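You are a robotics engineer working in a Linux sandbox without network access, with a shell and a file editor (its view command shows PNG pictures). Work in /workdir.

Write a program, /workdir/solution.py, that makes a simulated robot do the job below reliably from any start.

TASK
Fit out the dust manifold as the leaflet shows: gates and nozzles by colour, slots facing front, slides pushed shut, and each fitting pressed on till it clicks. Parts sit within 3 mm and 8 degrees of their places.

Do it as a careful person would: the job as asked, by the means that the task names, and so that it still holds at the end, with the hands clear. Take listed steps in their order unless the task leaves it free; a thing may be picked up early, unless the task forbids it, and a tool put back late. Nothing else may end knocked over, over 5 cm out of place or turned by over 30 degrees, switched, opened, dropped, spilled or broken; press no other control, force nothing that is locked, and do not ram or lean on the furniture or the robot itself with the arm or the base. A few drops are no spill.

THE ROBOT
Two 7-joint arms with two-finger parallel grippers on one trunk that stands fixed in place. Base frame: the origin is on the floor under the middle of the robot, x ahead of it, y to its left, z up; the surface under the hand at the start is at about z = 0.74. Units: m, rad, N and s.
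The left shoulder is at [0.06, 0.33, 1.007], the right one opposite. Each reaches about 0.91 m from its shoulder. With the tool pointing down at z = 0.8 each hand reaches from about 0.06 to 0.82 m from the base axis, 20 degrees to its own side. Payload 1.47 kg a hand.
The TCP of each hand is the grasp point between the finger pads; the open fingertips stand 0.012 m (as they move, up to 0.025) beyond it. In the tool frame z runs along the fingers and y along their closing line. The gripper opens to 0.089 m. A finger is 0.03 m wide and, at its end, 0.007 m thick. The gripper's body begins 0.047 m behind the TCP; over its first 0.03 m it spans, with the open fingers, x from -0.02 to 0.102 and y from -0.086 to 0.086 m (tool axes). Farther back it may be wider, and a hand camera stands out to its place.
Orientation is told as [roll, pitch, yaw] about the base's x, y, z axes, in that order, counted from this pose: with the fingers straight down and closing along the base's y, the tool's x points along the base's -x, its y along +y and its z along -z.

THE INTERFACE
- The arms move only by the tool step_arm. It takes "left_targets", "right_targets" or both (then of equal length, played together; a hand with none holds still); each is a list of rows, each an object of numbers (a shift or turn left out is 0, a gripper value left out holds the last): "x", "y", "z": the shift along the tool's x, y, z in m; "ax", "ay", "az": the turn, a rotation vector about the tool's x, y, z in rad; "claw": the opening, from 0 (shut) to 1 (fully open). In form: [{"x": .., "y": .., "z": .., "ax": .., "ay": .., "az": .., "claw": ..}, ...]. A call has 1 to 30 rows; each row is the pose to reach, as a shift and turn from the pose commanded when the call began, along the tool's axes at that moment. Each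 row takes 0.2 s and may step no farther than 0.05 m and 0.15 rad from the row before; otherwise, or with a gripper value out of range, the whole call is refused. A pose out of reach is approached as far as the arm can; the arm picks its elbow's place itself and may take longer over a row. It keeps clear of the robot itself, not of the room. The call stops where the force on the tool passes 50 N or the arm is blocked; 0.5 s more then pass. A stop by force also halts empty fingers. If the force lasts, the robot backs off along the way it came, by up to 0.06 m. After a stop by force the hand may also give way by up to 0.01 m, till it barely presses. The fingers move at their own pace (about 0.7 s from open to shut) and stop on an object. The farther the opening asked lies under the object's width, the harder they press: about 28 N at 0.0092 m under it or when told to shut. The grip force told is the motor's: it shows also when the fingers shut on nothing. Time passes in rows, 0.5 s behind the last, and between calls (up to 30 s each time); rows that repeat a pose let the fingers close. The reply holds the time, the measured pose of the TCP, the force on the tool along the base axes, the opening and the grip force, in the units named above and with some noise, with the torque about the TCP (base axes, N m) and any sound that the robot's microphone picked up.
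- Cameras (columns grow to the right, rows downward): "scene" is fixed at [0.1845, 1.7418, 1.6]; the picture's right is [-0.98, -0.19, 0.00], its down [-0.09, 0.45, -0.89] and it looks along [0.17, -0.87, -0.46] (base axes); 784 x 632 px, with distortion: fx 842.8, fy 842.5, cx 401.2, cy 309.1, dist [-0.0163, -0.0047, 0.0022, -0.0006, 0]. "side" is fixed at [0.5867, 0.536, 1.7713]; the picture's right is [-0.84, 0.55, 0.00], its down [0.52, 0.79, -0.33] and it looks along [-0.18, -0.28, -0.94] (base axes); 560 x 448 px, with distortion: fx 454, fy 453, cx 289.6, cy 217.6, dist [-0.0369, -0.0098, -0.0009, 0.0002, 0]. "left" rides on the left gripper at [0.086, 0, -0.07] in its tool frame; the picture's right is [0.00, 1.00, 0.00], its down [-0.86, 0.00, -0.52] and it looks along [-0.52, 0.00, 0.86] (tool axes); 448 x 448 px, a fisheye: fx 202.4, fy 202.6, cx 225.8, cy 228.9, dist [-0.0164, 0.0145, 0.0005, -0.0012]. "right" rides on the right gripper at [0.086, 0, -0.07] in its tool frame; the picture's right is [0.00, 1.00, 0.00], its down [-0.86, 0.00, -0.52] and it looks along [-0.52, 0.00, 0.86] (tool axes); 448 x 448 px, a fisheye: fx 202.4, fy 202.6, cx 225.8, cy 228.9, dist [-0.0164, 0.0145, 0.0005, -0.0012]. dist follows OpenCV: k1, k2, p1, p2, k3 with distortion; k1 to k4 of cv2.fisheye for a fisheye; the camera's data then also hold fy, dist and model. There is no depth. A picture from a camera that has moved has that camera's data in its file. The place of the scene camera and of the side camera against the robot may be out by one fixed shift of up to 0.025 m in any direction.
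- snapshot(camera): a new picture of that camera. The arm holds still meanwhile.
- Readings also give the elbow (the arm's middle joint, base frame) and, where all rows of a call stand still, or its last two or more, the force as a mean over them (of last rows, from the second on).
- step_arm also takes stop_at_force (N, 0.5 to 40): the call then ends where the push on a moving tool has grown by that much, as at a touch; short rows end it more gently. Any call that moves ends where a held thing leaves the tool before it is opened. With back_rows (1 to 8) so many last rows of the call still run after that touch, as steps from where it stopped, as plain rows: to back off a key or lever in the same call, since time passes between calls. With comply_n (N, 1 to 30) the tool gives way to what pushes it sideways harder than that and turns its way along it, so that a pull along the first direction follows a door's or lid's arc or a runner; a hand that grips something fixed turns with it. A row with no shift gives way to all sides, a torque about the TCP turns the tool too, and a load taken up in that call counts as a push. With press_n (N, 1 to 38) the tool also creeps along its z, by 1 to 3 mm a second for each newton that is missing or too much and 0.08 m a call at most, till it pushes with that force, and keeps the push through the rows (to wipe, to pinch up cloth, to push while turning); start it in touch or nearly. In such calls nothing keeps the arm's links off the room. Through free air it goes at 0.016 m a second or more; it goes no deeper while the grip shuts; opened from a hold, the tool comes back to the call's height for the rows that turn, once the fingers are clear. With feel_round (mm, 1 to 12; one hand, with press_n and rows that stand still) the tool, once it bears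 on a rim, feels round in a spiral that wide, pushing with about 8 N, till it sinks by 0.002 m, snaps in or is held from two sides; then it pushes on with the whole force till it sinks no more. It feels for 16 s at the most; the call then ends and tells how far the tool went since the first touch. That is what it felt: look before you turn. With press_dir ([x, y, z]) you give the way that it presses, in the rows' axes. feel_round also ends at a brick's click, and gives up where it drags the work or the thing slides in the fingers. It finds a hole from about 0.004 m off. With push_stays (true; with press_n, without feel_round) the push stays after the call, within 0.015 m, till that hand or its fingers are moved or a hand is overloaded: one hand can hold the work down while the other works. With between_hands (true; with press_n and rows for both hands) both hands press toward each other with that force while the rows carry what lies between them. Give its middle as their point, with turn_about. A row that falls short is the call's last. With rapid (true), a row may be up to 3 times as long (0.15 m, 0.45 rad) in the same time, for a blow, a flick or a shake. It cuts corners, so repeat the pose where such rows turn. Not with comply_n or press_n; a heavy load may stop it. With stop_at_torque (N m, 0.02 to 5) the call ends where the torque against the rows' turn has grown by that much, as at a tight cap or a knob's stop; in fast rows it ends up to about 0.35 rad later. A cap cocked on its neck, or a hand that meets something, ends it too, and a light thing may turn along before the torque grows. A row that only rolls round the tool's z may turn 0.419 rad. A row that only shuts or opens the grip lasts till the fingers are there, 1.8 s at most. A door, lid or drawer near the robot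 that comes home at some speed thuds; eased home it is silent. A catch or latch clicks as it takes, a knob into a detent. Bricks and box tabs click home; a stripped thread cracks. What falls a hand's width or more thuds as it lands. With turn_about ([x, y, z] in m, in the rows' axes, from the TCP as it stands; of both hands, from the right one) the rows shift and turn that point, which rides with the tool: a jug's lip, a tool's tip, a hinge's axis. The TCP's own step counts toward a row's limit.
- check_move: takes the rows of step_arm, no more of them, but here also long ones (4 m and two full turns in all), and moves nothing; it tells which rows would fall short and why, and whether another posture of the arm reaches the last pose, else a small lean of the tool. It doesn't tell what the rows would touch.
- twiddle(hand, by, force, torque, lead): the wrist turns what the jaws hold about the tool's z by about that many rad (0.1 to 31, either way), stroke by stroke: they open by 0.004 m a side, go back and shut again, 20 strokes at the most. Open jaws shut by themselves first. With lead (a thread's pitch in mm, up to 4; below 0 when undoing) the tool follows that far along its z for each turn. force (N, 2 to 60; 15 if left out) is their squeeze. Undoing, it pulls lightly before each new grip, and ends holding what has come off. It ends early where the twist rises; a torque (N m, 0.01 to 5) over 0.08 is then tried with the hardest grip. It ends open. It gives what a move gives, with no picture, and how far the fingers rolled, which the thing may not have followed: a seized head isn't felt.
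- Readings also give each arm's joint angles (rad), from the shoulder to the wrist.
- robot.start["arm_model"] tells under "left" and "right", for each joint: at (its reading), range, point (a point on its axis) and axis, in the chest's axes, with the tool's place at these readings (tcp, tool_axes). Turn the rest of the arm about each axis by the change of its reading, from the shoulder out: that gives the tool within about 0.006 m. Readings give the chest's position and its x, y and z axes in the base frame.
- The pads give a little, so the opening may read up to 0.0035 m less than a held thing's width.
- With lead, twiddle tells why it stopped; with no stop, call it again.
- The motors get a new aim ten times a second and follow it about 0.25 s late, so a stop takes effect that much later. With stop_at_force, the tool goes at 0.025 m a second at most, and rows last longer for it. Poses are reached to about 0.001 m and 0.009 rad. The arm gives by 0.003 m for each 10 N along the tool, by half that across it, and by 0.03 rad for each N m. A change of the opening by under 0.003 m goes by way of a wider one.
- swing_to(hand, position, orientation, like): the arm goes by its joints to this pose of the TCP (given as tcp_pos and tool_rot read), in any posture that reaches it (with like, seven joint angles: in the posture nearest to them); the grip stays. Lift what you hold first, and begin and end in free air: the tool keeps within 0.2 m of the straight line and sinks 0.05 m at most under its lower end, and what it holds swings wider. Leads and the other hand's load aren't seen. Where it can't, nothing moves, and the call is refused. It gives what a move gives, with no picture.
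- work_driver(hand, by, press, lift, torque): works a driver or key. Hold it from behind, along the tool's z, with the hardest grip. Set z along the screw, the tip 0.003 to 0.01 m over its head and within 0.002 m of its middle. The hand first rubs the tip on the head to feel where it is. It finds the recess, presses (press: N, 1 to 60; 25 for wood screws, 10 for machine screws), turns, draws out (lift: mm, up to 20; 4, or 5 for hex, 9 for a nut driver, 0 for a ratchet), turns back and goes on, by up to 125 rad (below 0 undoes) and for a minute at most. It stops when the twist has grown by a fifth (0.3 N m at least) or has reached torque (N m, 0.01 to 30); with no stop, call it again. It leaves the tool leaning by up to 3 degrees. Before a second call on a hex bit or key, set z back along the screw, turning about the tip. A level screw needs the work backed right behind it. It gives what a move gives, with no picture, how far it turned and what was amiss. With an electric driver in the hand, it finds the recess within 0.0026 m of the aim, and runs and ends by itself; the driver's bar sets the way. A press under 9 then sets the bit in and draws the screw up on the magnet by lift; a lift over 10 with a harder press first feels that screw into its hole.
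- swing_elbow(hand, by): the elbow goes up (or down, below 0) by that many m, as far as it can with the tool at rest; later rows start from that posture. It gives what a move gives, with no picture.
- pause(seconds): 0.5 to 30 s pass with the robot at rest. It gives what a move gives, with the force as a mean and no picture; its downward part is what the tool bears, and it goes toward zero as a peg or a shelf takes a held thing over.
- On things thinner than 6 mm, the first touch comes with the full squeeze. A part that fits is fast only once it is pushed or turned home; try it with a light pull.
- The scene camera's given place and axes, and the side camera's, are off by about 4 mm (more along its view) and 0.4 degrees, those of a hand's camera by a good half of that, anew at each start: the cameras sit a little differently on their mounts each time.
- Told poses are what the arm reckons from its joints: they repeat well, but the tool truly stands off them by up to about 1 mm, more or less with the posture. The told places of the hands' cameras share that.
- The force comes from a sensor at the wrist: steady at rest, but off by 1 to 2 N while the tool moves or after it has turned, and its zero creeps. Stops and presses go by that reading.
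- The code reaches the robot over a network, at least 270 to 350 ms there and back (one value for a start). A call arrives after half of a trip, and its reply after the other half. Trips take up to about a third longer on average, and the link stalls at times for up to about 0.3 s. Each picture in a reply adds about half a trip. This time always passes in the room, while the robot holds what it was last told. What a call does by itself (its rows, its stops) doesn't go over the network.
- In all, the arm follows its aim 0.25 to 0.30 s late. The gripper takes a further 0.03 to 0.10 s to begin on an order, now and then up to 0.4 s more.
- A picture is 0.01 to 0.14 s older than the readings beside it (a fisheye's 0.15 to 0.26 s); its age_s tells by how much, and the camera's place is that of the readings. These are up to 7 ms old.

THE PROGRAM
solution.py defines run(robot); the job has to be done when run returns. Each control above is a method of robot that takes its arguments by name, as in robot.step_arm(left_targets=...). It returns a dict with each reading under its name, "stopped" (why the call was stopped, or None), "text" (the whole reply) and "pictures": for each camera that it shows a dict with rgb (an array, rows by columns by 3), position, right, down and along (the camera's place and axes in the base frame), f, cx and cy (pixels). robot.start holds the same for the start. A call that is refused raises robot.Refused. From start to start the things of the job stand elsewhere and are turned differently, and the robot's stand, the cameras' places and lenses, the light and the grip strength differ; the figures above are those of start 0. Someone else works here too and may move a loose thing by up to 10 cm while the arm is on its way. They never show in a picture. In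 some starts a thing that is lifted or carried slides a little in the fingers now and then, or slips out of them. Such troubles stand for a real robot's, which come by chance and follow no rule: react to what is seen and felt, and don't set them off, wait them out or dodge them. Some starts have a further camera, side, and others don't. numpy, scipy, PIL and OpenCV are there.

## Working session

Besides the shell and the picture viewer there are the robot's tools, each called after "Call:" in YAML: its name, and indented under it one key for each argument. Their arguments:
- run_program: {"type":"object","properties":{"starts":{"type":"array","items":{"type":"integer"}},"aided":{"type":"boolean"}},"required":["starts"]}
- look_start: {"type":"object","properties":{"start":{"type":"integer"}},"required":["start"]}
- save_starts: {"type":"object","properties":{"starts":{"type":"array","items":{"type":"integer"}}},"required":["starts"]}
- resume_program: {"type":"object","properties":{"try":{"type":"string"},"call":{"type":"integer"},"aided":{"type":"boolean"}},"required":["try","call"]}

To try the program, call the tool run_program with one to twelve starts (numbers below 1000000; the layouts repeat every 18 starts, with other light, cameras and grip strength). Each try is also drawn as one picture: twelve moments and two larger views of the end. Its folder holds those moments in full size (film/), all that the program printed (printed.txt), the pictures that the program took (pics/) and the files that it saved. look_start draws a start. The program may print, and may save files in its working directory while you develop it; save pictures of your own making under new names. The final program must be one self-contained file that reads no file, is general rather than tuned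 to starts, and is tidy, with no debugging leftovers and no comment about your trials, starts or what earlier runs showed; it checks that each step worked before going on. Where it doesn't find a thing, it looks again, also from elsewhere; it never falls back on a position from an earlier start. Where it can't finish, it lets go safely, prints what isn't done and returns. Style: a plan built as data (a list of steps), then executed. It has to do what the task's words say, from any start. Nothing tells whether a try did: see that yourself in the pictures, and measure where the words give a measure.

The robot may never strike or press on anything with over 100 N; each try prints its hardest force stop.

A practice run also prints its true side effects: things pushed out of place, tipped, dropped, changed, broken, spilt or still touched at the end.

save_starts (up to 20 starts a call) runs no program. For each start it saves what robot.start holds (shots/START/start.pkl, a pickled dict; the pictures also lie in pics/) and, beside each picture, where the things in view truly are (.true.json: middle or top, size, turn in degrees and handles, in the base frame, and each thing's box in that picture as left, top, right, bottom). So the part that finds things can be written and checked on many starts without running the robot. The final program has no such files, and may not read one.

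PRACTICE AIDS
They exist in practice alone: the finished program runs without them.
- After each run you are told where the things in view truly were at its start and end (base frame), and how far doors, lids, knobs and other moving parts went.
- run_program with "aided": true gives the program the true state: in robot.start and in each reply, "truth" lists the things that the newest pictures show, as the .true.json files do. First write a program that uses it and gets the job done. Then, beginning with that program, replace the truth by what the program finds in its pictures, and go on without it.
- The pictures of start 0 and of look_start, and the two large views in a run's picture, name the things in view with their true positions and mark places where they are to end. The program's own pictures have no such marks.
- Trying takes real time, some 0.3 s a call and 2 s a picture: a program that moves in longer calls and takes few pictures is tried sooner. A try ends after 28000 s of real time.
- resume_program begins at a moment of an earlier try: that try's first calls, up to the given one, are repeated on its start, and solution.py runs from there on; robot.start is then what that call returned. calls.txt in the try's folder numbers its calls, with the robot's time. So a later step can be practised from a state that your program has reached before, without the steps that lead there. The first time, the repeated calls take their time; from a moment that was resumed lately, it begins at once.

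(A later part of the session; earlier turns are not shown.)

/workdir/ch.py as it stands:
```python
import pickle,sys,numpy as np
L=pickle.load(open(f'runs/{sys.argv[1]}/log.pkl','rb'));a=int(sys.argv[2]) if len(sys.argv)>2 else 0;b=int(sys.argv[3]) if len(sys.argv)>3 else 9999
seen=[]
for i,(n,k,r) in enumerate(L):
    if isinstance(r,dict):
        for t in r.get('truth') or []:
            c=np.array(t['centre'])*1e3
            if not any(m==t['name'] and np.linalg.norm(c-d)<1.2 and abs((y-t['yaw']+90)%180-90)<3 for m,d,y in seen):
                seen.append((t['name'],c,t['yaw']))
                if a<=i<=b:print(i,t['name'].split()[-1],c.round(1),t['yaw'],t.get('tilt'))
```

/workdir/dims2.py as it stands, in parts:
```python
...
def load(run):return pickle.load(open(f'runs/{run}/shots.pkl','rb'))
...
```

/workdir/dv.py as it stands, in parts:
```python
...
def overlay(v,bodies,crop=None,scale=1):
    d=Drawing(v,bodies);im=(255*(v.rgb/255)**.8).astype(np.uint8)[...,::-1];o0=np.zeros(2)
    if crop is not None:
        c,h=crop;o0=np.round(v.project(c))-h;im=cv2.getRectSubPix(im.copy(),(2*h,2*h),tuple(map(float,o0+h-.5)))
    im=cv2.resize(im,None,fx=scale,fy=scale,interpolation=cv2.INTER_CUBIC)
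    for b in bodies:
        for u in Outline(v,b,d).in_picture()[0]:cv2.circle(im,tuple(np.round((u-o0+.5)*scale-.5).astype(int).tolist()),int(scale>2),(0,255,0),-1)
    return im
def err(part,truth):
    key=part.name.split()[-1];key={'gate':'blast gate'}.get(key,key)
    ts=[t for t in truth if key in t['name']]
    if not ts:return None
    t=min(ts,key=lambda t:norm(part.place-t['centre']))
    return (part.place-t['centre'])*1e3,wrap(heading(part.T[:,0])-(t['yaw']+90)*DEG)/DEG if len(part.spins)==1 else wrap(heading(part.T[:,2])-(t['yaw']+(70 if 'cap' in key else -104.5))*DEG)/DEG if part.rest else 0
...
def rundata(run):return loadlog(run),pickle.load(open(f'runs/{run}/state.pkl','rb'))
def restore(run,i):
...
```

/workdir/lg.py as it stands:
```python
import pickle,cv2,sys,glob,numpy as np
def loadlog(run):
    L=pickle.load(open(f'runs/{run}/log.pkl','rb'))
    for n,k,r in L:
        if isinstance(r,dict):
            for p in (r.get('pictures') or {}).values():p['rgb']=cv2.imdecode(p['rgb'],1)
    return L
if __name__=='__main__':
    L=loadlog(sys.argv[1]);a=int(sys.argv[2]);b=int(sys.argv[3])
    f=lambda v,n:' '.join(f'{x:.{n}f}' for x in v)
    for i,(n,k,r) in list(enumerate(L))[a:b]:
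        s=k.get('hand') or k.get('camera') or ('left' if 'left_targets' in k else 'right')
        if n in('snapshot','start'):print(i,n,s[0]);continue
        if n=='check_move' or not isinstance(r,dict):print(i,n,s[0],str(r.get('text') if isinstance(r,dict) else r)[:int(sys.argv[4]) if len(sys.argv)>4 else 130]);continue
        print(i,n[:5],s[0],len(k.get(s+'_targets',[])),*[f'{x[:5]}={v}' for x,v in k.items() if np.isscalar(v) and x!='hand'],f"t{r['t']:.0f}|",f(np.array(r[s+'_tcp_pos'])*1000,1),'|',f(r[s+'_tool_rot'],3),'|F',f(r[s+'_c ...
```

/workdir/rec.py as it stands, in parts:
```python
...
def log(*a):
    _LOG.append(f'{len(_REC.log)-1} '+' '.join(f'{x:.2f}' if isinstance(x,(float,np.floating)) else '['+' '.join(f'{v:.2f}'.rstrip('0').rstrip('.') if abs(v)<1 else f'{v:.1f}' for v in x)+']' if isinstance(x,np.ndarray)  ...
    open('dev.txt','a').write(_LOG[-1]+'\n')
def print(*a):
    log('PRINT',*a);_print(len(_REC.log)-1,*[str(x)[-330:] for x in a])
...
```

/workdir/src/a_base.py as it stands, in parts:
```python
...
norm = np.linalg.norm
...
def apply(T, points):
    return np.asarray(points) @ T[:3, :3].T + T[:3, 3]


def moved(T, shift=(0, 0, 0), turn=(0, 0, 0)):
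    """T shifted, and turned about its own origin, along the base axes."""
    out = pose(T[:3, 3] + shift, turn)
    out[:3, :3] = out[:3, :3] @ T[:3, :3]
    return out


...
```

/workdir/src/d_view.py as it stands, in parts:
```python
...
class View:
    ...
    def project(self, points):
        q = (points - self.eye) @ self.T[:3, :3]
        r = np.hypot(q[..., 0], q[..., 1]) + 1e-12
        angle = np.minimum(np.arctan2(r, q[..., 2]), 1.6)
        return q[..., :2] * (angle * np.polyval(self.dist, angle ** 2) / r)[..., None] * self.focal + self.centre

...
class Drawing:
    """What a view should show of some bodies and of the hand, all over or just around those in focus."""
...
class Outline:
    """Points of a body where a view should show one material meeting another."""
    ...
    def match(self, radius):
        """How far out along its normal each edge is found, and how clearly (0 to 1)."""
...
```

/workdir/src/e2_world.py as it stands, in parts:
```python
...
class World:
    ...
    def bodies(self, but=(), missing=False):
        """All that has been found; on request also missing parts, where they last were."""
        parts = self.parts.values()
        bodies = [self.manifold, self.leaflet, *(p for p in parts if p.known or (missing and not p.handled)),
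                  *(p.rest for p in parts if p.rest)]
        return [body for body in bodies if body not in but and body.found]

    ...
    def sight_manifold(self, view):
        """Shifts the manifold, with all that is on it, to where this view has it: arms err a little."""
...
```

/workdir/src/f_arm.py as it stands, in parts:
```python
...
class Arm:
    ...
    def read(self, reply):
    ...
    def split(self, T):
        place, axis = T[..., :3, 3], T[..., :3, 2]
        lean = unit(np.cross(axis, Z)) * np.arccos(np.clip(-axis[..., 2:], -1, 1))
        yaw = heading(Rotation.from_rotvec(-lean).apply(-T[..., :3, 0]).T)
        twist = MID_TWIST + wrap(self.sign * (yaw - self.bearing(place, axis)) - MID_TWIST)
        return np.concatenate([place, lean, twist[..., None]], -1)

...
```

```bash
cd /workdir && cut -c1-170 runs/009_start4/dev.txt
```

```text
11 mounts [-3.1 -1.2 0.05 0.05 -0 -0.1] [0.44 0.08 2.1 -0.07 -0.05 0.01] [0 0 0] 0.74
11 manifold [739.3 40.8 740.0] -0.18 0.76
11 leaflet [981.0 -92.8 740.0] 9.38 0.58
25 mounts [0.27 0.29 0.32 -0.02 -0.18 0.16] [0.24 -0.62 0.36 -0.23 -0.2 -0.17] [740.3 39.8 740.0] 0.79
25 leaflet [980.8 -94.5 740.0] 9.87 0.79
25 found blue nozzle 0.98 [534.2 -370.2 765.0] [0 0 1.0] False
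25 found red gate's slide 0.96 [555.4 -61.9 751.0] [0 0 1] False
25 found red nozzle 0.86 [616.5 -160.6 769.0] [0 0 1.0] False
25 found hose cuff 0.84 [707.2 -276.3 773.0] [-1.0 0 0] True
25 found yellow nozzle 0.68 [643.1 -75.9 767.0] [0 0 1.0] False
25 found yellow gate's slide 0.88 [563.4 104.7 751.0] [0 0 1.0] False
25 found blue gate's slide 0.80 [659.3 97.6 751.0] [0 0 1.0] False
25 found blue gate 0.92 [530.8 291.8 765.0] [0 0 1.0] False
25 found red gate 0.85 [628.8 236.3 765.0] [0 0 1] False
25 found end cap 0.82 [755.7 367.8 773.0] [-1.0 0 0] True
25 found yellow gate 0.71 [599.8 442.6 765.0] [0 0 1.0] False
25 lost yellow nozzle 0.72
25 found yellow nozzle 0.74 [643.2 -75.0 767.0] [0 0 1] False
28  see red gate 0.89 [-0.63 0.84 0] -0.07
28  votes [0.99 -1.0 0 0]
32  plan left 1.76 72 [0.07 -0.16 0.65] [-0 -0.17 0.3] [-2.1 0 12.1] 56.00
34  see red gate 0.85 [0.08 -1.7 0] 0.15
37  at grasp red gate 0.76 [0.23 -0.19 0] -0.35 None
41  manifold off [0.31 -0.79 0.25]
41  held 0.75 [-0.23 -0 0.15] [0.07 -0.44 -0.08] 0.77 [-0.31 -0.05 -0.1] [-0 1.0 -0]
43  left [-0.02 0.2 -0.82] 
44  press 13 -0.18 snap
48  manifold off [0.06 -0.21 0.05]
48 SEATED red gate 0.80 [-0.33 -0.22 -0.61] [-0.02 -0.13 0.07]
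51  see yellow gate 0.88 [-0.19 0.09 0] 0.25
51  votes [0 -1.0 -1.0 0]
54  see yellow gate 0.85 [-0.24 -0.42 0] -0.01
54  votes [1.0 -1.0 -1.0 -0.86]
56  plan left 1.81 78 [-0.22 -0.27 2.1] [0 -0.35 3.6] [-2.8 0 7.8] 56.00
58 lost end cap 0.68
58  see yellow gate 0.87 [0.52 -0.27 0] -0.08
58 found end cap 0.69 [759.4 365.5 773.0] [-1.0 0 0] True
61  at grasp yellow gate 0.78 [-0.22 0.49 0] 0.08 None
65  manifold off [0.72 -0.95 0.83]
65  held 0.81 [-0.46 -0.09 -0.27] [-0.03 0.12 -0.05] 0.80 [-0.21 -0.07 -0.55] [0 0.24 -0]
67  left [0.5 -0.04 -14.6] 
68  round [1.1 -0.34 0.35] snap it sank and bears again, or is
72  manifold off [0.19 -1.1 0.35]
72 SEATED yellow gate 0.89 [-0.36 0.15 -1.0] [-0 0 -0.44]
75  see blue gate 0.92 [0.98 1.2 0] -0.26
75  votes [1.0 -1.0 -0.86 -1.4]
77  plan left 2.50 32 [0.02 -0.52 3.3] [-0 -0.52 3.8] [-4.2 0 7.2] 56.00
79  see blue gate 0.91 [-0.61 -0.71 0] 0.02
82  at grasp blue gate 0.89 [-0.37 0.23 0] 0.04 None
86  manifold off [-0.08 -0.76 0.12]
86  held 0.79 [-0.15 -0.07 -0.19] [-0.07 -0.08 -0.02] 0.80 [0.47 -0.08 -0.58] [0 0.23 0]
88  left [-0.02 0.09 -15.0] 
89  round [0.38 -0.21 -0.18] snap it sank and bears again, or is
93  manifold off [0.49 -0.76 -0.02]
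93 SEATED blue gate 0.98 [-0.14 0.01 -2.1] [-0.01 -0 0.59]
95  plan left 0.60 2 [0 -0 5.8] [-0 -0 0.3] [-27.5 0 15.6] 44.00
97  see red gate's slide 0.91 [0.23 -0.54 0] -0.17
100  at grasp red gate's slide 0.80 [0.03 -0.55 0] -0.03 None
105  manifold off [0.86 -0.71 0.44]
105  held 0.88 [-0.81 -0.03 -0.02] [-0.1 -1.2 0.11] 0.91 [-0.71 -0.05 -0.2] [0 -1.6 0]
107  enter [46.2 0.28 0.06] [0.04 0.04 -0.14] False
114  pushed 0.26
118  manifold off [0.52 -0.15 0.02]
118 SEATED red gate's slide 0.81 [0.09 -0.13 -0.49] [0.01 -0.12 0.1]
120  plan left 0.80 4 [0.12 0.13 2.9] [-0 -0.17 0.45] [-30.5 0 18.4] 44.00
122  see yellow gate's slide 0.82 [0.41 -0.56 0] -0.12
125  at grasp yellow gate's slide 0.58 [-0.16 -0.15 0] 0.02 None
129  manifold off [0.2 -0.48 0.79]
129  held 0.87 [-0.91 0 0.1] [0.05 -0.94 -0.05] 0.89 [-0.79 0 -0.1] [0 -1.2 0]
131  enter [45.6 -0.15 0.25] [-0.23 0.1 -0.04] False
137  pushed -0.09
141  manifold off [0.24 -0.52 0.22]
141 SEATED yellow gate's slide 0.74 [0.09 -0.08 -0.51] [-0 -0.11 0.75]
143  plan left 6.22 62 [-0.2 -0.49 3.2] [-0.52 -0.01 2.0] [-26.5 15.4 25.4] 6.00
145  see blue gate's slide 0.92 [0.43 -0.8 0] -0.36
148  at grasp blue gate's slide 0.90 [-0.56 0.57 0] 0.15 None
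152  manifold off [0.5 -0.1 0.23]
152  held 0.96 [-0.95 -0.18 -0.33] [0.1 -0.19 0.05] 0.96 [-0.59 -0.14 -0.29] [-0 -1.8 0]
154  enter [45.6 0.57 -0.15] [-0.17 0.21 -0.05] False
160  pushed 0.17
164  manifold off [-0.13 -0.19 0.5]
164 SEATED blue gate's slide 0.83 [-0.75 -0.28 -0.54] [0.04 -0.07 0.84]
166  plan left 1.69 226 [-0.08 -0.34 0.54] [0.09 -0.34 0.62] [-3.9 0 31.8] 28.00
168  see red nozzle 0.95 [0.21 -0.82 0] -0.48
171  at grasp red nozzle 0.93 [0.4 -0.09 0] 0.03 None
175  manifold off [1.2 -0.71 0.43]
175  held 0.94 [-0.44 -0.02 -0.1] [0.04 0.18 -0.02] 0.94 [-0.3 -0.04 -0.34] [0 -0 0]
177  left [0.62 0.09 -4.9] 
178  press 13 0.87 snap
182  manifold off [0.63 -0.54 -0.35]
182 SEATED red nozzle 0.91 [0.2 -0.25 1.5] [0.12 0.07 0.29]
184  plan left 1.70 122 [-0 -0.35 0.67] [-0 -0.35 0.45] [-3.8 0 29.4] 34.00
186  see yellow nozzle 0.86 [1.7 -1.3 0] -0.70
189  at grasp yellow nozzle 0.90 [0.21 0.06 0] -0.13 None
193  manifold off [0.17 -0.42 0.37]
193  held 0.89 [-0.04 -0.01 -0.12] [-0.03 0.11 0.01] 0.90 [0.01 -0 -0.24] [-0 0.03 -0]
195  left [-0.42 -0.06 -5.1] 
196  press 13 -0.34 snap
200  manifold off [0.16 -0.54 -0.01]
200 SEATED yellow nozzle 0.89 [-0.08 0.08 0.24] [0.04 0.01 -0.01]
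204  plan right 2.12 160 [-0.3 -0.17 1.1] [-0.09 -0.34 0.71] [-3.7 0 27.1] 38.00
206  see blue nozzle 0.94 [1.0 2.0 0] 0.91
209  at grasp blue nozzle 0.93 [-0.01 0.06 0] 0.05 None
213  manifold off [-0.02 0.71 -0.23]
213  held 0.85 [-0.36 -0.29 -0] [0.51 -0.21 -0.19] 0.83 [-0.17 -0.36 -1.0] [0 0.09 0]
215  left [-0.25 -0.33 -5.2] 
216  press 13 0.53 snap
220  manifold off [0.21 0.06 -0.27]
220 SEATED blue nozzle 0.88 [0.15 0.5 1.1] [-0.08 0.03 -0.12]
225  plan left 2.20 1038 [-0.17 -0.05 4.9] [-0.18 -0.26 4.8] [-10.9 0 17.1] 54.00
227  see end cap 0.78 [-5.2 0.01 0] 1.18
230  at grasp end cap 0.82 [0.07 0.43 0] -0.10 None
234  manifold off [0.09 -1.4 0.93]
234  held 0.79 [0.45 -0.12 -0.29] [0 -0.03 0.02] 0.80 [0.51 -0.15 -0.16] [-0 -1.3 0]
236  left [-0.08 -1.4 0.2] 
237  press 13 0.99 
238  press 19 -0.01 snap
242  manifold off [0.1 -1.1 0.33]
242 SEATED end cap 0.97 [0.17 0.5 0.06] [0 0.45 0.01]
247  see hose cuff 0.83 [-1.9 4.1 0] 0.38
247  votes [1.0 -1.0]
249  plan right 0.82 176 [0 0 4.2] [-0 -0.26 5.0] [8.7 0 3.0] 54.00
251  see hose cuff 0.81 [0.39 0.29 0] -0.47
254  at grasp hose cuff 0.61 [0.01 -0.05 0] 0.15 None
258  manifold off [-0.04 0.23 0.03]
258  held 0.59 [0.38 -0.01 -0.37] [-0 -0.28 0.04] 0.61 [-1.3 -0.66 -2.4] [0 8.3 0]
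260  left [-0.17 0.91 -0.51] 
261  press 13 -0.29 snap
265  manifold off [-0.09 1.2 0.12]
265 SEATED hose cuff 0.79 [0.02 0.54 0.65] [-0.03 0.05 -0.01]
267 PRINT The manifold is fitted out.
267 PRINT calls 268 pics 55 cpu 62
```

View /workdir/runs/009_start4/film.png

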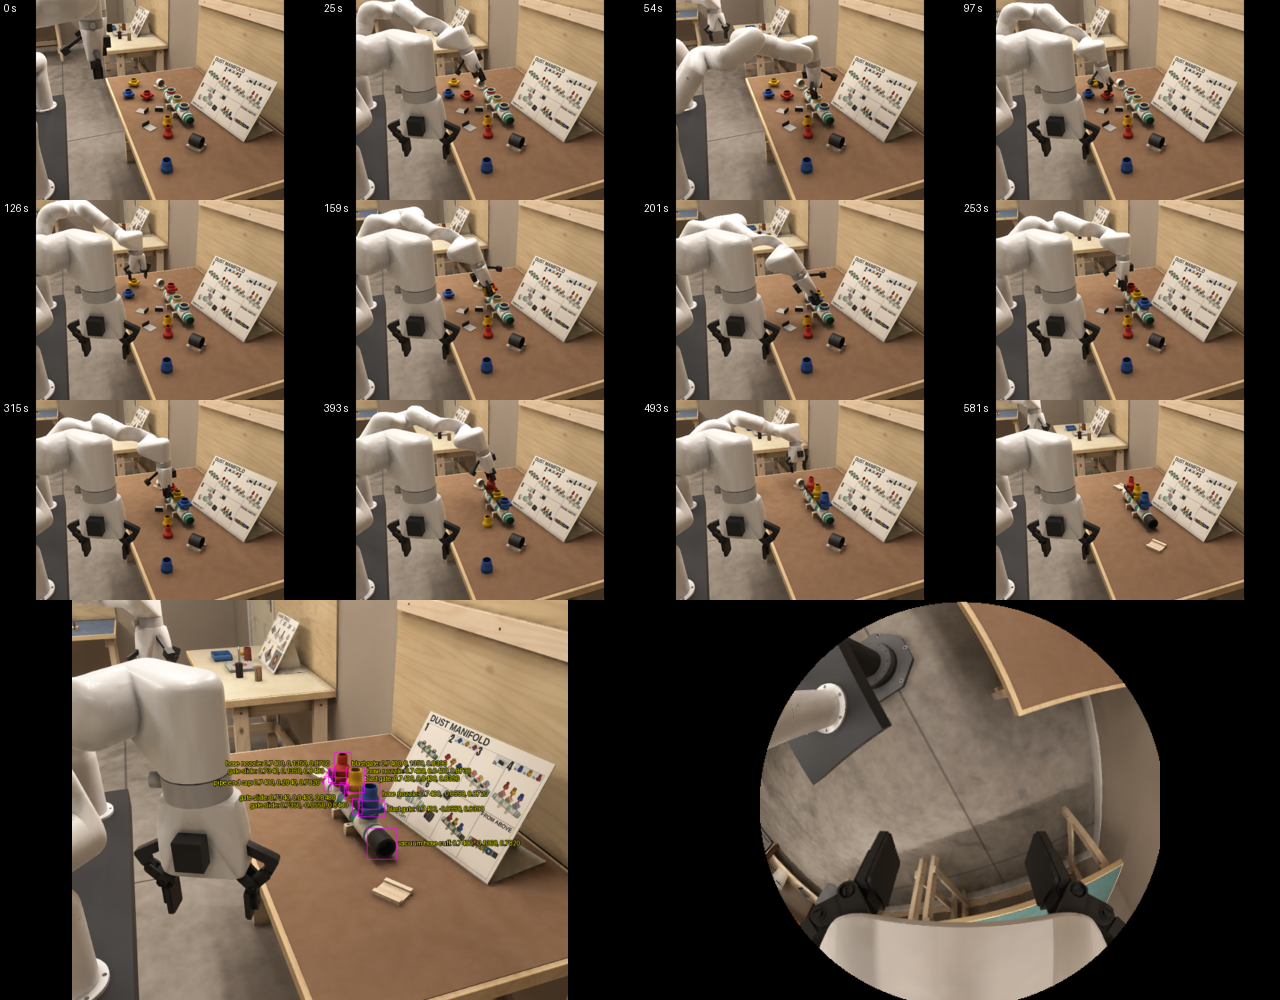

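```bash
cd /workdir && cat > sm.py <<'E'
import sys,glob,re,pickle,numpy as np
for d in sorted(glob.glob(f'runs/{sys.argv[1]}*')):
    L=pickle.load(open(d+'/log.pkl','rb'));T=open(d+'/dev.txt').read().splitlines()
    R=[(i,n,k,r) for i,(n,k,r) in enumerate(L) if isinstance(r,dict) and 'left_tcp_pos' in r]
    q=np.array([r[s+'_joint angles'] for i,n,k,r in R[4:] for s in('left','right')])
    F=max((np.linalg.norm(r[s+'_contact_force']),i) for i,n,k,r in R for s in('left','right'))
    snd=[(i,r['heard']) for i,n,k,r in R if r.get('heard') and r['heard']!='snap']
    print(d[5:],'q1',abs(q[:,0]).max().round(1),'q3',abs(q[:,2]).max().round(1),'F %.0f@%d'%F,'snaps',sum(r.get('heard')=='snap' for i,n,k,r in R),snd,'round',sum(' round ' in l for l in T),'enter',sum(' enter ' in l for l in T),'nofollow',sum('cannot follow' in l for l in T),'lost',sum(' lost ' in l for l in T),'elbow',sum(n=='swing_elbow' for n,k,r in L),'refused',[i for i,(n,k,r) in enumerate(L) if not isinstance(r,dict)])
E
python sm.py 009; grep -h -E "left|round|press|enter|pushed" runs/009_start6/dev.txt runs/009_start14/dev.txt | grep -v plan | cut -c1-70 | paste - - | column -t -s$'\t'
```

```text
009_start14 q1 1.2 q3 0.7 F 20@250 snaps 8 [] round 4 enter 4 nofollow 0 lost 0 elbow 11 refused []
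009_start4 q1 1.2 q3 0.6 F 19@238 snaps 8 [] round 2 enter 3 nofollow 0 lost 2 elbow 3 refused []
009_start6 q1 2.4 q3 2.6 F 20@261 snaps 8 [] round 4 enter 4 nofollow 0 lost 2 elbow 8 refused []bash: column: command not found
```

```bash
cd /workdir && grep -h -E "left|round|press|enter|pushed" runs/009_start6/dev.txt runs/009_start14/dev.txt | grep -v plan | cut -c1-60 | paste - - -; python - <<'E'
import pickle,numpy as np
L=pickle.load(open('/workdir/runs/009_start6/log.pkl','rb'))
print([(i,s[0]) for i,(n,k,r) in enumerate(L) if isinstance(r,dict) and 'left_tcp_pos' in r for s in('left','right') if abs(r[s+'_joint angles'][2])>1.2])
E
```

```text
46  left [0.42 -0.04 -14.7] 	47  round [0.72 -0.44 0.35] snap it sank and bears again, or	68  left [-0.71 0.32 -16.1] 
69  round [0.59 0.02 0.13] snap it sank and bears again, or 	96  left [-0.48 0.13 -16.8] 	97  round [0.22 0.13 -0.7] snap  it sank and bears again, or
119  enter [49.7 0.67 -0.2] [-0.11 0.31 0.11] True	122  enter [46.6 0.47 -0.1] [0.24 -0.2 0.11] False	130  pushed -1.10
148  enter [46.1 0.32 0.32] [0.13 -0.19 -0.02] False	154  pushed 0.03	174  enter [46.0 -0.34 -0.63] [-0.06 0.03 0.02] False
180  pushed -0.62	200  left [0.17 -0.15 -15.0] 	201  round [0.97 -0.15 -0.12] snap it sank and bears again, 
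218  left [0.7 0.32 -5.2] 	219  press 13 0.63 snap	238  left [-0.21 -0 -5.4] 
239  press 13 0.63 snap	259  left [-0.05 -1.1 0.16] 	260  press 13 0.70 
261  press 19 -0.70 snap	280  left [-0.15 0.65 -0.17] 	281  press 13 -0.75 snap
44  left [-0.22 0.41 -1.5] 	45  press 13 0.35 snap	68  left [-0.28 -0.17 -1.3] 
69  press 13 0.29 snap	86  left [-0.27 0.52 -1.7] 	87  press 13 0.62 snap
105  enter [51.1 -0.19 -0.37] [0.16 0.18 -0.17] True	108  enter [45.7 0.01 0.03] [0.16 0.12 -0.17] False	114  pushed -0.06
135  enter [46.0 -0.77 -0.15] [-0.01 -0.07 0.08] False	142  pushed -0.69	162  enter [46.0 -0.4 -0.47] [-0.24 0.16 0.1] False
168  pushed -0.51	188  left [-0.66 0.53 -16.0] 	189  round [0.44 0.23 -6.0]  it sank and bears again, or is
190  press 13 5.39 	191  press 19 4.09 	192  press 25 0.09 snap
210  left [-0.35 0.29 -5.4] 	211  press 13 0.19 snap	228  left [0.05 -0.15 -5.0] 
229  press 13 0.50 snap	248  left [-0.04 -1.7 -0.53] 	249  press 13 1.35 
250  press 19 0.05 snap	273  left [-0.76 25.3 0.86] 	274  round [0.04 11.9 -2.1]   it sank and bears again, or i
279  left [-0.61 21.8 -1.7] 	280  round [0.09 9.6 -1.5]   it sank and bears again, or i	285  left [0.07 17.7 -0.25] 
286  round [0.37 -0.38 -0.45] snap  it sank and bears again,		
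[(107, 'l'), (108, 'l'), (110, 'l'), (111, 'l'), (113, 'l'), (114, 'l'), (115, 'l'), (116, 'l'), (118, 'l'), (119, 'l'), (120, 'l'), (121, 'l'), (122, 'l'), (123, 'l'), (124, 'l'), (125, 'l'), (126, 'l')]
```

```bash
cd /workdir && awk '$1>=255' runs/009_start14/dev.txt | cut -c1-170; python lg.py 009_start14 262 292 60; python ch.py 009_start14 255 300
```

```text
259  see hose cuff 0.82 [2.1 0.51 0] 0.57
259  votes [1.0 -1.0]
261  plan right 1.13 352 [0.17 -0.04 5.1] [0.17 0 5.1] [-8.5 0 4.5] 54.00
264  see hose cuff 0.80 [-0.07 2.0 0] -0.14
267  at grasp hose cuff 0.65 [-0.83 -0.93 0] -0.02 None
271  manifold off [0.47 0.62 0.56]
271  held 0.63 [0.39 -0.02 -0.94] [0.02 0.13 0.14] 0.79 [1.7 0.07 1.2] [0 -9.1 0]
273  left [-0.76 25.3 0.86] 
274  round [0.04 11.9 -2.1]   it sank and bears again, or i
277  manifold off [0.38 0.5 0.54]
277  held 0.63 [1.1 -0.05 -1.2] [0.01 0.49 0.02] 0.79 [1.8 0.03 0.99] [0 -8.0 0]
279  left [-0.61 21.8 -1.7] 
280  round [0.09 9.6 -1.5]   it sank and bears again, or i
283  manifold off [0.91 0.26 0.41]
283  held 0.61 [0.72 -0.08 -0.94] [0.02 -0.03 0.06] 0.76 [1.8 0.04 0.95] [0 -8.3 -0]
285  left [0.07 17.7 -0.25] 
286  round [0.37 -0.38 -0.45] snap  it sank and bears again, or i
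290  manifold off [0.73 0.97 0.4]
290 SEATED hose cuff 0.75 [-0.04 1.8 0.21] [-0.01 -0.23 -0]
292 PRINT The manifold is fitted out.
292 PRINT calls 293 pics 56 cpu 65
262 step_ r 30 t585| 719.5 -173.3 851.6 | -0.112 -0.089 2.220 |F 1 -1 0 |g88.8 |q 0.4 0.8 -0.3 1.2 0.4 1.1 0.9  
263 step_ r 8 t588| 735.0 -179.5 855.2 | -0.002 -0.173 1.316 |F 1 -0 0 |g88.8 |q 0.4 0.9 -0.4 1.1 0.6 1.2 1.8  
264 snapshot r
265 step_ r 4 t590| 735.9 -172.9 825.4 | -0.002 -0.173 1.318 |F 1 -1 0 |g66.0 |q 0.5 0.9 -0.5 1.1 0.6 1.1 1.7  
266 step_ r 9 stop_=7 t593| 737.8 -165.5 780.4 | -0.002 -0.173 1.318 |F -0 0 0 |g65.6 |q 0.5 1.0 -0.4 1.1 0.6 1.0 1.7  
267 snapshot r
268 step_ r 1 t596| 737.9 -165.6 780.8 | -0.002 -0.173 1.318 |F 0 -0 0 |g53.2 |q 0.5 1.0 -0.4 1.1 0.6 1.0 1.7  
269 step_ r 5 t598| 738.3 -165.3 811.1 | -0.002 -0.173 1.318 |F -0 -0 -0 |g53.2 |q 0.5 1.0 -0.5 1.1 0.6 1.1 1.7  
270 step_ r 9 t601| 689.4 -56.4 861.0 | 0.000 -0.173 1.573 |F 0 0 -0 |g53.2 |q 0.6 0.9 -0.4 1.1 0.5 1.2 1.7  
271 snapshot r
272 step_ r 8 t605| 690.0 -67.5 791.9 | 0.002 -0.012 1.573 |F 0 -0 -0 |g53.2 |q 0.6 1.0 -0.4 1.1 0.4 1.1 1.8  
273 step_ r 15 stop_=7 t608| 690.9 -62.2 791.5 | 0.002 -0.014 1.572 |F 0 -0 -1 |g53.2 |q 0.6 1.0 -0.4 1.1 0.4 1.1 1.8  stopped in row 7 (right hand): the force on the tool changed
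274 step_ r 6 press=12 feel_=4 t613| 690.1 -48.8 794.5 | 0.005 0.003 1.567 |F -0 -1 -0 |g53.2 |q 0.6 1.0 -0.4 1.0 0.4 1.2 1.8  stopped in row 6 (right hand): it sank and bears again, or i
275 step_ r 10 stop_=25 t616| 690.1 -66.8 795.1 | 0.005 0.005 1.567 |F 0 -0 -0 |g53.2 |q 0.6 1.0 -0.4 1.1 0.4 1.1 1.8  
276 step_ r 6 t618| 689.9 -51.1 865.0 | 0.002 -0.012 1.569 |F 0 0 -1 |g53.2 |q 0.6 0.9 -0.4 1.0 0.4 1.3 1.8  
277 snapshot r
278 step_ r 7 t623| 689.8 -66.7 791.8 | 0.000 -0.033 1.569 |F 0 -0 -0 |g53.2 |q 0.6 1.0 -0.4 1.1 0.4 1.1 1.8  
279 step_ r 15 stop_=7 t625| 690.6 -58.9 793.8 | 0.000 -0.035 1.571 |F -1 -0 2 |g53.2 |q 0.6 1.0 -0.4 1.1 0.4 1.1 1.8  stopped in row 8 (right hand): the force on the tool changed
280 step_ r 6 press=12 feel_=4 t634| 689.9 -46.7 793.6 | 0.007 -0.031 1.564 |F -1 -1 1 |g53.2 |q 0.6 1.0 -0.4 1.0 0.4 1.1 1.8  stopped in row 6 (right hand): it sank and bears again, or i
281 step_ r 11 stop_=25 t638| 690.0 -66.2 793.3 | 0.007 -0.028 1.562 |F 0 0 -0 |g53.2 |q 0.6 1.0 -0.4 1.1 0.4 1.1 1.8  
282 step_ r 6 t640| 690.7 -50.8 863.7 | 0.005 -0.028 1.571 |F -0 0 -0 |g53.2 |q 0.6 0.9 -0.4 1.0 0.4 1.3 1.8  
283 snapshot r
284 step_ r 8 t645| 690.7 -68.8 789.2 | 0.002 -0.173 1.573 |F -0 0 -0 |g53.2 |q 0.6 0.9 -0.3 1.2 0.5 1.0 1.7  
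285 step_ r 15 stop_=7 t648| 690.4 -57.1 789.7 | 0.000 -0.173 1.575 |F -0 -0 -0 |g53.2 |q 0.6 0.9 -0.3 1.2 0.5 1.0 1.7  stopped in row 10 (right hand): the force on the tool change
286 step_ r 6 press=12 feel_=4 t651| 690.1 -39.0 789.9 | 0.002 -0.173 1.573 |F 1 -1 0 |g53.2 |q 0.6 1.0 -0.3 1.1 0.5 1.0 1.7 snap stopped in row 6 (right hand): it sank and bears again, or i
287 step_ r 1 t653| 690.1 -39.0 789.8 | 0.002 -0.173 1.573 |F 0 -0 -0 |g65.6 |q 0.6 1.0 -0.3 1.1 0.5 1.0 1.7  
288 step_ r 5 t655| 690.5 -51.9 864.2 | 0.002 -0.173 1.573 |F 0 -0 -0 |g65.6 |q 0.6 0.9 -0.3 1.1 0.5 1.2 1.7  
289 step_ r 1 t656| 690.4 -51.8 863.8 | 0.002 -0.173 1.573 |F 0 -0 -0 |g88.4 |q 0.6 0.9 -0.3 1.1 0.5 1.2 1.7  
290 snapshot r
291 step_ r 9 t660| 426.0 -168.3 999.4 | 0.002 0.000 2.199 |F 0 -0 -0 |g88.4 |q 0.8 -0.3 -0.3 2.2 -0.1 1.2 1.4  
268 cuff [ 739. -162.  773.] -15.0 90
269 cuff [ 739. -162.  803.] -16.0 90
270 cuff [689. -53. 853.] 0.0 90
272 cuff [690. -66. 784.] -86.0 81
273 cuff [691. -60. 783.] -86.0 81
274 cuff [690. -47. 786.] -88.0 80
275 cuff [690. -65. 787.] -88.0 80
276 cuff [690. -49. 856.] -86.0 81
278 cuff [690. -65. 783.] -85.0 82
279 cuff [691. -57. 785.] -85.0 82
280 cuff [690. -45. 785.] -88.0 82
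281 cuff [690. -64. 785.] -88.0 82
282 cuff [691. -49. 855.] -87.0 82
284 cuff [690. -65. 781.] 1.0 90
285 cuff [690. -54. 782.] 3.0 90
286 cuff [690. -36. 782.] 1.0 90
```

```bash
cd /workdir && awk '$1>=98 && $1<=135' runs/009_start6/dev.txt | cut -c1-170; python lg.py 009_start6 98 134 60
```

```text
101  manifold off [-0.05 0.04 -0.4]
101 SEATED blue gate 0.92 [-0.05 -0.14 -0.57] [0.05 0.01 -0.05]
106  plan left 0.81 2 [0 -0 4.8] [-0 -0 0.33] [-27.5 0 15.6] 44.00
109  see red gate's slide 0.89 [-0.5 1.2 0] 0.13
112  at grasp red gate's slide 0.72 [0.5 -0.12 0] -0.12 None
117  manifold off [-0.57 -0.23 -0.8]
117  held 0.81 [0.61 0.08 0.27] [-0.01 -0.83 -0.12] 0.91 [-0.17 0.08 1.2] [0 -1.8 -0]
119  enter [49.7 0.67 -0.2] [-0.11 0.31 0.11] True
122  enter [46.6 0.47 -0.1] [0.24 -0.2 0.11] False
130  pushed -1.10
134  manifold off [-0 0.1 0.17]
134 SEATED red gate's slide 0.79 [-0.05 -0.35 -0.45] [0.03 -0.09 -0]
98 step_ r 1 t222| 690.0 -56.1 846.8 | 0.004 0.175 -1.574 |F -0 -0 0 |g69.6 |q 0.1 0.9 0.5 1.2 -0.3 1.1 -1.1  
99 step_ r 5 t224| 689.9 -69.0 920.8 | 0.004 0.176 -1.574 |F 0 -0 -0 |g69.6 |q 0.0 0.8 0.5 1.1 -0.2 1.2 -1.1  
100 step_ r 1 t225| 689.9 -69.0 920.5 | 0.004 0.175 -1.574 |F 0 0 0 |g88.8 |q 0.0 0.8 0.5 1.1 -0.2 1.2 -1.1  
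101 snapshot r
102 swing r 0 by=0.15 t228| 690.1 -69.2 920.7 | 0.004 0.175 -1.574 |F 0 0 -0 |g88.8 |q 0.1 0.8 0.4 1.1 -0.1 1.2 -1.2  
103 step_ r 9 t232| 430.1 -176.5 1000.5 | -0.002 0.005 -1.512 |F 0 0 -0 |g88.8 |q -0.0 -0.3 0.4 2.2 0.1 1.2 -1.3  
104 swing r 0 t234| 299.6 -580.2 1052.5 | 0.002 0.005 -2.007 |F 0 0 -0 |g88.8 |q -0.7 -0.5 -0.1 2.2 -0.0 1.4 -1.9  
105 check_move l every row is in reach
106 check_move l every row is in reach
107 step_ l 24 t240| 470.7 30.0 838.1 | 0.000 0.005 -2.087 |F -0 -0 0 |g88.8 |q -1.4 -0.7 1.9 2.0 0.8 1.0 1.2  
108 step_ l 1 t242| 469.3 29.9 842.8 | -0.003 -0.004 -2.088 |F -0 -0 -0 |g88.8 |q -1.4 -0.7 1.9 2.0 0.8 1.0 1.2  
109 snapshot l
110 step_ l 4 t244| 469.8 31.3 811.5 | -0.003 -0.004 -2.088 |F -0 -0 0 |g55.9 |q -1.5 -0.7 2.0 2.0 0.8 1.0 1.1  
111 step_ l 9 stop_=7 t247| 469.9 30.9 767.0 | -0.003 -0.004 -2.088 |F 0 0 -0 |g55.9 |q -1.5 -0.8 2.1 2.0 0.9 0.9 1.1  
112 snapshot l
113 step_ l 1 t249| 470.2 31.2 767.2 | 0.000 0.001 -2.087 |F 0 0 0 |g44.0 |q -1.5 -0.8 2.1 2.0 0.9 0.9 1.1  
114 step_ l 5 t251| 469.9 30.6 796.9 | 0.000 0.001 -2.087 |F 0 -0 -0 |g44.0 |q -1.5 -0.8 2.0 2.0 0.9 0.9 1.1  
115 step_ l 30 t258| 553.0 116.2 889.2 | -0.001 -0.004 0.770 |F 0 -0 0 |g44.0 |q -2.1 -0.4 2.4 1.9 0.3 1.0 -2.2  
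116 step_ l 7 t260| 571.4 135.4 899.3 | -0.001 -0.002 0.009 |F 0 -1 0 |g44.0 |q -2.3 -0.4 2.5 1.8 0.2 1.0 -2.9  
117 snapshot l
118 step_ l 6 t263| 597.6 135.0 864.9 | 0.002 0.010 0.000 |F 0 -0 0 |g44.0 |q -2.3 -0.5 2.6 1.7 0.3 1.0 -3.0  
119 step_ l 13 stop_=3.5 t266| 607.0 134.5 864.8 | 0.002 0.010 0.002 |F -0 0 -0 |g44.0 |q -2.3 -0.5 2.6 1.7 0.3 1.0 -3.0  stopped in row 12 (left hand): the force on the tool changed
120 step_ l 3 t268| 597.8 135.2 864.8 | 0.002 0.010 0.000 |F -0 0 -0 |g44.0 |q -2.3 -0.5 2.6 1.7 0.3 1.0 -3.0  
121 step_ l 4 t269| 597.7 134.7 866.1 | -0.004 0.019 0.000 |F 0 0 -0 |g44.0 |q -2.3 -0.5 2.6 1.7 0.3 1.0 -3.0  
122 step_ l 13 stop_=3.5 t273| 610.1 134.7 865.9 | -0.004 0.019 0.002 |F -0 0 -0 |g44.0 |q -2.4 -0.6 2.6 1.7 0.3 1.0 -3.0  
123 step_ l 14 stop_=6 t276| 638.0 134.9 865.5 | 0.000 0.021 0.002 |F -1 1 -3 |g44.0 |q -2.4 -0.7 2.6 1.5 0.4 1.1 -3.0  
124 step_ l 1 t278| 638.3 134.8 866.3 | -0.002 0.021 0.002 |F 0 -0 -0 |g55.9 |q -2.4 -0.7 2.6 1.5 0.4 1.1 -3.0  
125 step_ l 5 t280| 639.9 135.4 941.5 | 0.000 0.021 0.002 |F 0 -0 0 |g55.9 |q -2.4 -0.6 2.6 1.4 0.3 1.3 -3.0  
126 step_ l 7 t282| 438.6 202.3 1000.4 | 0.002 -0.002 0.077 |F 0 -0 -0 |g55.9 |q -2.2 0.3 2.6 2.2 -0.2 1.2 -2.6  
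127 swing l 0 t286| 300.1 579.8 1052.2 | -0.004 0.000 2.005 |F 0 1 -1 |g55.9 |q -0.8 -0.5 -0.0 2.2 -0.0 1.4 -1.9  
128 check_move l every row is in reach
129 step_ l 20 t291| 604.1 134.7 863.3 | 0.000 -0.098 0.009 |F -0 0 -0 |g15.9 |q -0.0 0.4 0.4 1.8 -0.3 0.8 -2.6  
130 step_ l 25 stop_=6 t297| 638.0 134.8 863.5 | 0.000 -0.090 0.007 |F -1 0 0 |g15.9 |q 0.0 0.5 0.4 1.7 -0.3 0.9 -2.6  stopped in row 25 (left hand): the force on the tool changed
131 step_ l 2 t299| 630.4 135.4 863.4 | -0.002 -0.105 0.009 |F 0 -0 0 |g15.9 |q -0.0 0.5 0.4 1.7 -0.3 0.9 -2.6  
132 step_ l 3 t300| 625.3 134.7 913.4 | 0.005 -0.099 0.007 |F 0 0 0 |g88.4 |q -0.0 0.4 0.4 1.7 -0.3 1.0 -2.6  
133 step_ l 1 t301| 625.3 134.7 913.4 | 0.005 -0.099 0.007 |F 0 0 0 |g88.8 |q -0.0 0.4 0.4 1.7 -0.3 1.0 -2.6  
```

```bash
cd /workdir && cat b2.py b2s.py mont.py && cat > t10.py <<'E'
from dv import *
ims=[]
for run,i in (('009_start14',271),('009_start4',258),('009_start6',278)):
    F,v,tr=restore(run,i);a=F.arm;p=a.load
    F.world.sight_manifold(v)
    p.T=a.T@a.grip
    im=(255*(v.rgb/255)**.5).astype(np.uint8)[...,::-1]
    c=np.round(v.project(p.place));im=cv2.resize(cv2.getRectSubPix(im.copy(),(200,200),tuple(map(float,c))),None,fx=2.5,fy=2.5,interpolation=cv2.INTER_CUBIC)
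    ims.append(im)
    ims.append(overlay(v,[p]+F.world.bodies([p]),(p.place,100),2.5))
cv2.imwrite('v/a.png',np.hstack([np.vstack(ims[i:i+2]) for i in(0,2,4)]))
E
python t10.py
```

```text
# held fits: H0 against slip hypotheses, with made-up slips
from dv import *
import re,os,collections
R=collections.defaultdict(list)
for d in sorted(glob.glob(f'runs/{sys.argv[1]}_*'))[int(sys.argv[3])::2]:
    run=os.path.basename(d);L,S=rundata(run);done=set()
    for i,s in S.items():
        n=s['load']
        if not n or n in done or not re.search(sys.argv[2],n):continue
        done.add(n);F,v,tr=restore(run,i);a=F.arm;p=a.load;W=F.world;e=err(p,tr)
        if abs(e[0][2])>1.9:continue
        W.sight_manifold(v)
        true=moved(p.T,-1e-3*e[0]*(1,1,0)@a.T[:3,0]*a.T[:3,0]*(1,1,0));axis=a.T[:3,1];rs=np.random.default_rng(i)
        for name,x in (('none',(0,0)),('drop4',(1,0)),('drop8',(2,0)),('turn+',(0.3,1.2)),('turn-',(0.3,-1.2))):
            slips=np.array([np.r_[-4*MM*Z,0,0,0],0.15*np.r_[np.cross(axis,true[:3,3]-apply(a.T,0.012*Z)),axis]])
            p.T=moved(moved(true,*(-np.array(x)@slips).reshape(2,3)),rs.normal()*0.5e-3*a.T[:3,0]*(1,1,0))
            s0,T0=W.judge(v,p,p.T,play((0.6,0.2,0.3),(0.3,0.5,0.3),a.T),radii=(3,2))
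            fr=np.r_[slips,play((0.4,0.2,0),(0,0,0),a.T)[:2]]
            s1,T1=max((W.judge(v,p,moved(p.T,*(np.array(y)@slips).reshape(2,3)),fr,radii=(6,3,2)) for y in ((0,0),(1.5,0),(0.5,1.3),(0.5,-1.3))),key=lambda r:r[0])
            tip=-0.025*Z if 'slide' not in n else np.array([.03,0,-.01]);way=true[:3,:3]@p.way
            f=lambda T:(norm(np.cross(apply(T,tip)-apply(true,tip),way))*1e3,abs(between(T,true)[1]@axis)/DEG)
            R[n.split()[-1],name].append([s0,s1,s1-s0,*f(T0),*f(T1)])
pickle.dump(dict(R),open(f'v/b2_{sys.argv[3]}.pkl','wb'))
import pickle,numpy as np
np.set_printoptions(precision=2,suppress=True,linewidth=170)
A,B=[pickle.load(open(f'v/b2_{k}.pkl','rb')) for k in (0,1)]
for k in A:
    a=np.array(A[k]+B.get(k,[]));print('%-7s%-6s'%k,len(a),'s0',np.percentile(a[:,0],[0,50,100]),'gain',np.percentile(a[:,2],[0,20,50,100]),'H0',np.median(a[:,3:5],0).round(1),a[:,3:5].max(0).round(1),'H1',np.median(a[:,5:],0).round(1),a[:,5:].max(0).round(1))
import cv2,sys,numpy as np
def mont(ims,cols,out,scale=1):
    ims=[cv2.imread(i) if isinstance(i,str) else i for i in ims]
    ims=[cv2.resize(i,None,fx=scale,fy=scale,interpolation=cv2.INTER_CUBIC) for i in ims]
    h=max(i.shape[0] for i in ims);w=max(i.shape[1] for i in ims)
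    rows=(len(ims)+cols-1)//cols
    M=np.zeros((rows*h,cols*w,3),np.uint8)
    for k,i in enumerate(ims):M[k//cols*h:k//cols*h+i.shape[0],k%cols*w:k%cols*w+i.shape[1]]=i
    cv2.imwrite(out,M)
if __name__=='__main__':
    mont(sys.argv[4:],int(sys.argv[2]),sys.argv[1],float(sys.argv[3]))
```

View /workdir/v/a.png

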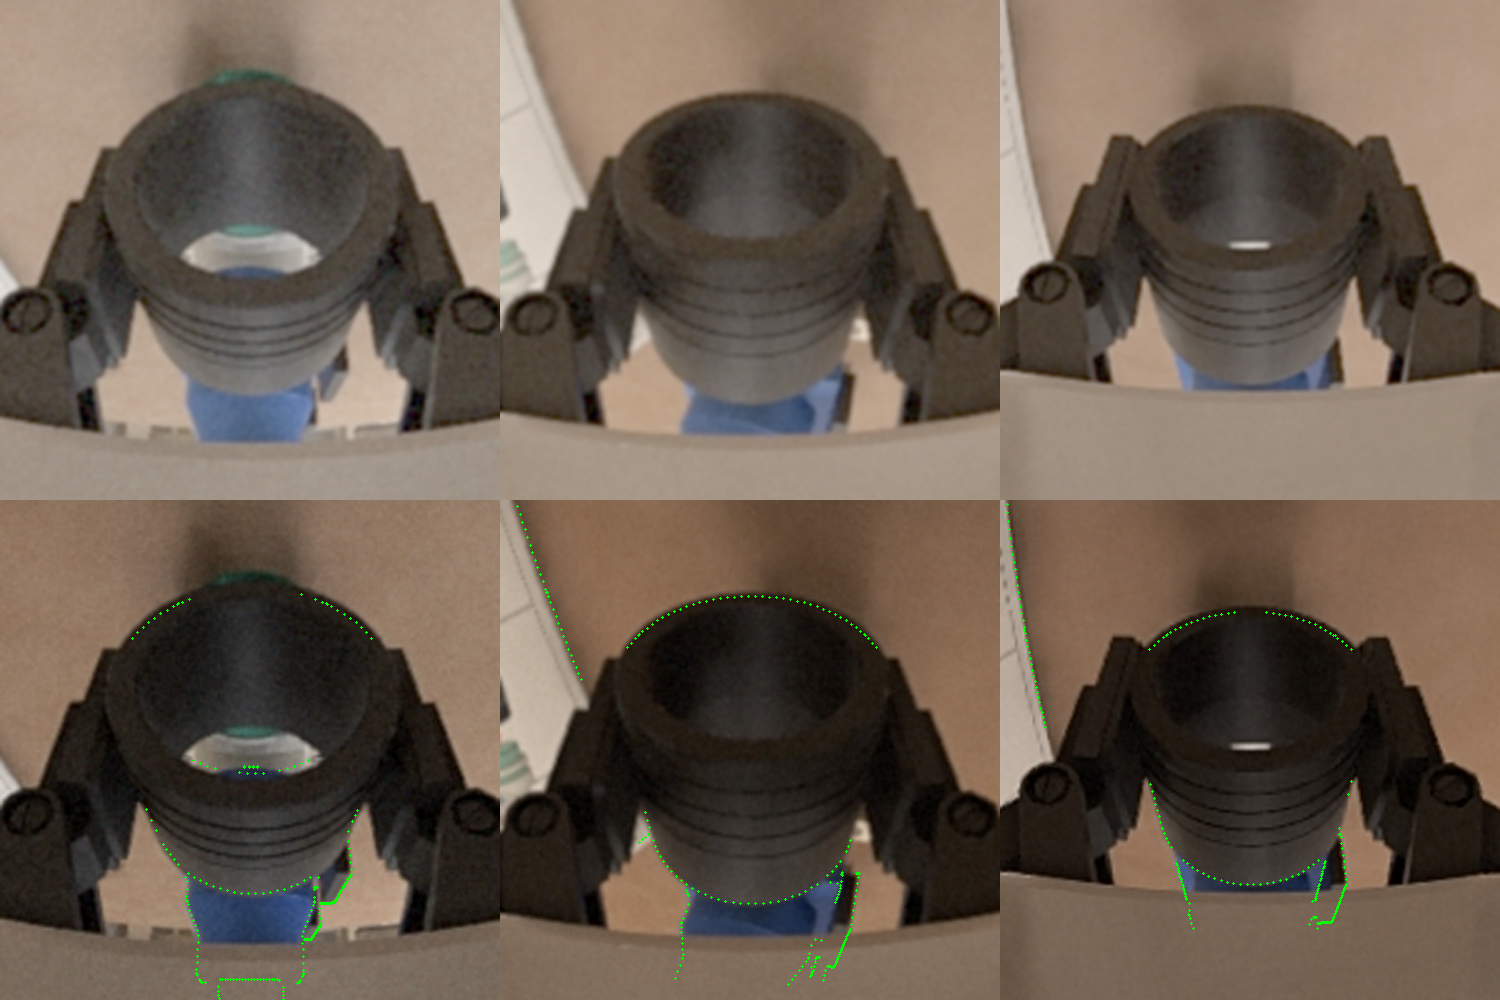

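```bash
cd /workdir && cat > t11.py <<'E'
from dv import *
import os,re,collections
# mean signed edge offsets (mm) by profile ring, at true poses
kind=sys.argv[1]
R=collections.defaultdict(list)
for d in sorted(glob.glob('runs/00[89]_*')+glob.glob('runs/01*_*')):
    run=os.path.basename(d);L,S=rundata(run)
    lines=open(d+'/dev.txt').read().splitlines()
    for l in lines:
        i=int(l.split()[0]);m=re.search(r'(at grasp|SEATED|see) (.*?) [01]\.\d',l)
        if m:n=m.group(2);mode=m.group(1)
        elif ' held ' in l:n=S[i]['load'];mode='held'
        else:continue
        if not re.search(kind,n):continue
        F,v,tr=restore(run,i);p=F.world.parts[n];a=F.arm
        if mode=='held':p.T=a.T@a.grip
        if mode in('held','SEATED'):
            p.fitted=False;F.world.sight_manifold(v)
        if mode=='SEATED':p.T=p.goal
        e=err(p,tr)
        if e is None or norm(e[0])>2.2:continue
        if mode in('see','at grasp'):p.T=moved(p.T,-e[0]*1e-3*(1,1,0))
        o=Outline(v,p,Drawing(v,[p]+F.world.bodies([p])))
        if len(o.points)<3:continue
        off,cl=o.match(3);dist=norm(apply(p.T,o.points)-v.eye,axis=1)
        z=o.points[:,2]*1e3;ring=abs(o.along[:,2])<.3
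        for key in set(zip(np.where(ring,z.round(),(z/13).round()*13),ring)):
            k=(np.where(ring,z.round(),(z/13).round()*13)==key[0])&(ring==key[1])&(cl>.5)
            if k.sum()>4:R[(bool(key[1]),float(key[0]),mode)].append(np.median(off[k]*dist[k]/202*1e3))
for k in sorted(R):
    if len(R[k])>2:print(k,len(R[k]),'%.2f sd %.2f'%(np.median(R[k]),np.std(R[k])))
E
python t11.py cuff > v/o1.txt & python t11.py cap > v/o2.txt; wait; paste v/o1.txt v/o2.txt
```

```text
(False, -26.0, 'SEATED') 7 0.56 sd 0.17	(False, -13.0, 'SEATED') 10 0.18 sd 0.09
(False, -26.0, 'see') 12 0.29 sd 0.29	(False, -13.0, 'at grasp') 6 0.09 sd 0.20
(False, -13.0, 'SEATED') 10 -0.01 sd 0.18	(False, -13.0, 'held') 3 0.07 sd 0.07
(False, -13.0, 'at grasp') 9 0.39 sd 0.39	(False, -13.0, 'see') 6 0.03 sd 0.08
(False, -13.0, 'held') 8 0.34 sd 0.13	(False, -0.0, 'SEATED') 12 0.10 sd 0.06
(False, -13.0, 'see') 46 0.13 sd 0.23	(False, -0.0, 'at grasp') 10 -0.05 sd 0.36
(False, -0.0, 'SEATED') 10 0.46 sd 0.22	(False, -0.0, 'see') 7 -0.03 sd 0.10
(False, -0.0, 'at grasp') 9 0.69 sd 0.29	(False, 13.0, 'SEATED') 12 0.35 sd 0.11
(False, -0.0, 'see') 46 0.48 sd 0.18	(False, 13.0, 'see') 6 0.18 sd 0.31
(False, 13.0, 'SEATED') 10 0.64 sd 0.20	(True, -14.0, 'at grasp') 12 0.03 sd 0.35
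(False, 13.0, 'at grasp') 6 0.83 sd 0.42	(True, -14.0, 'held') 9 -0.26 sd 0.17
(False, 13.0, 'see') 46 0.79 sd 0.17	(True, -14.0, 'see') 8 -0.27 sd 0.30
(False, 26.0, 'SEATED') 8 0.53 sd 0.37	(True, 12.0, 'SEATED') 12 0.25 sd 0.10
(False, 26.0, 'at grasp') 5 0.57 sd 0.25	(True, 12.0, 'at grasp') 12 -0.18 sd 0.45
(False, 26.0, 'see') 39 0.53 sd 0.35	(True, 12.0, 'held') 9 0.51 sd 0.18
(True, -26.0, 'SEATED') 7 1.10 sd 0.37	(True, 12.0, 'see') 8 -0.28 sd 0.30
(True, -26.0, 'see') 13 0.33 sd 0.29	(True, 14.0, 'SEATED') 12 0.34 sd 0.17
(True, -25.0, 'SEATED') 10 1.02 sd 0.37	(True, 14.0, 'see') 7 -0.26 sd 0.45
(True, -25.0, 'at grasp') 10 0.44 sd 0.41	
(True, -25.0, 'held') 11 0.21 sd 0.40	
(True, -25.0, 'see') 44 0.37 sd 0.27	
(True, 25.0, 'SEATED') 7 0.31 sd 0.32	
(True, 25.0, 'at grasp') 10 0.56 sd 0.34	
(True, 25.0, 'held') 6 0.79 sd 0.62	
(True, 25.0, 'see') 31 0.20 sd 0.32	
(True, 26.0, 'SEATED') 10 1.32 sd 0.27	
(True, 26.0, 'at grasp') 11 0.89 sd 0.47	
(True, 26.0, 'held') 12 0.22 sd 1.03	
(True, 26.0, 'see') 48 0.54 sd 1.00	
```

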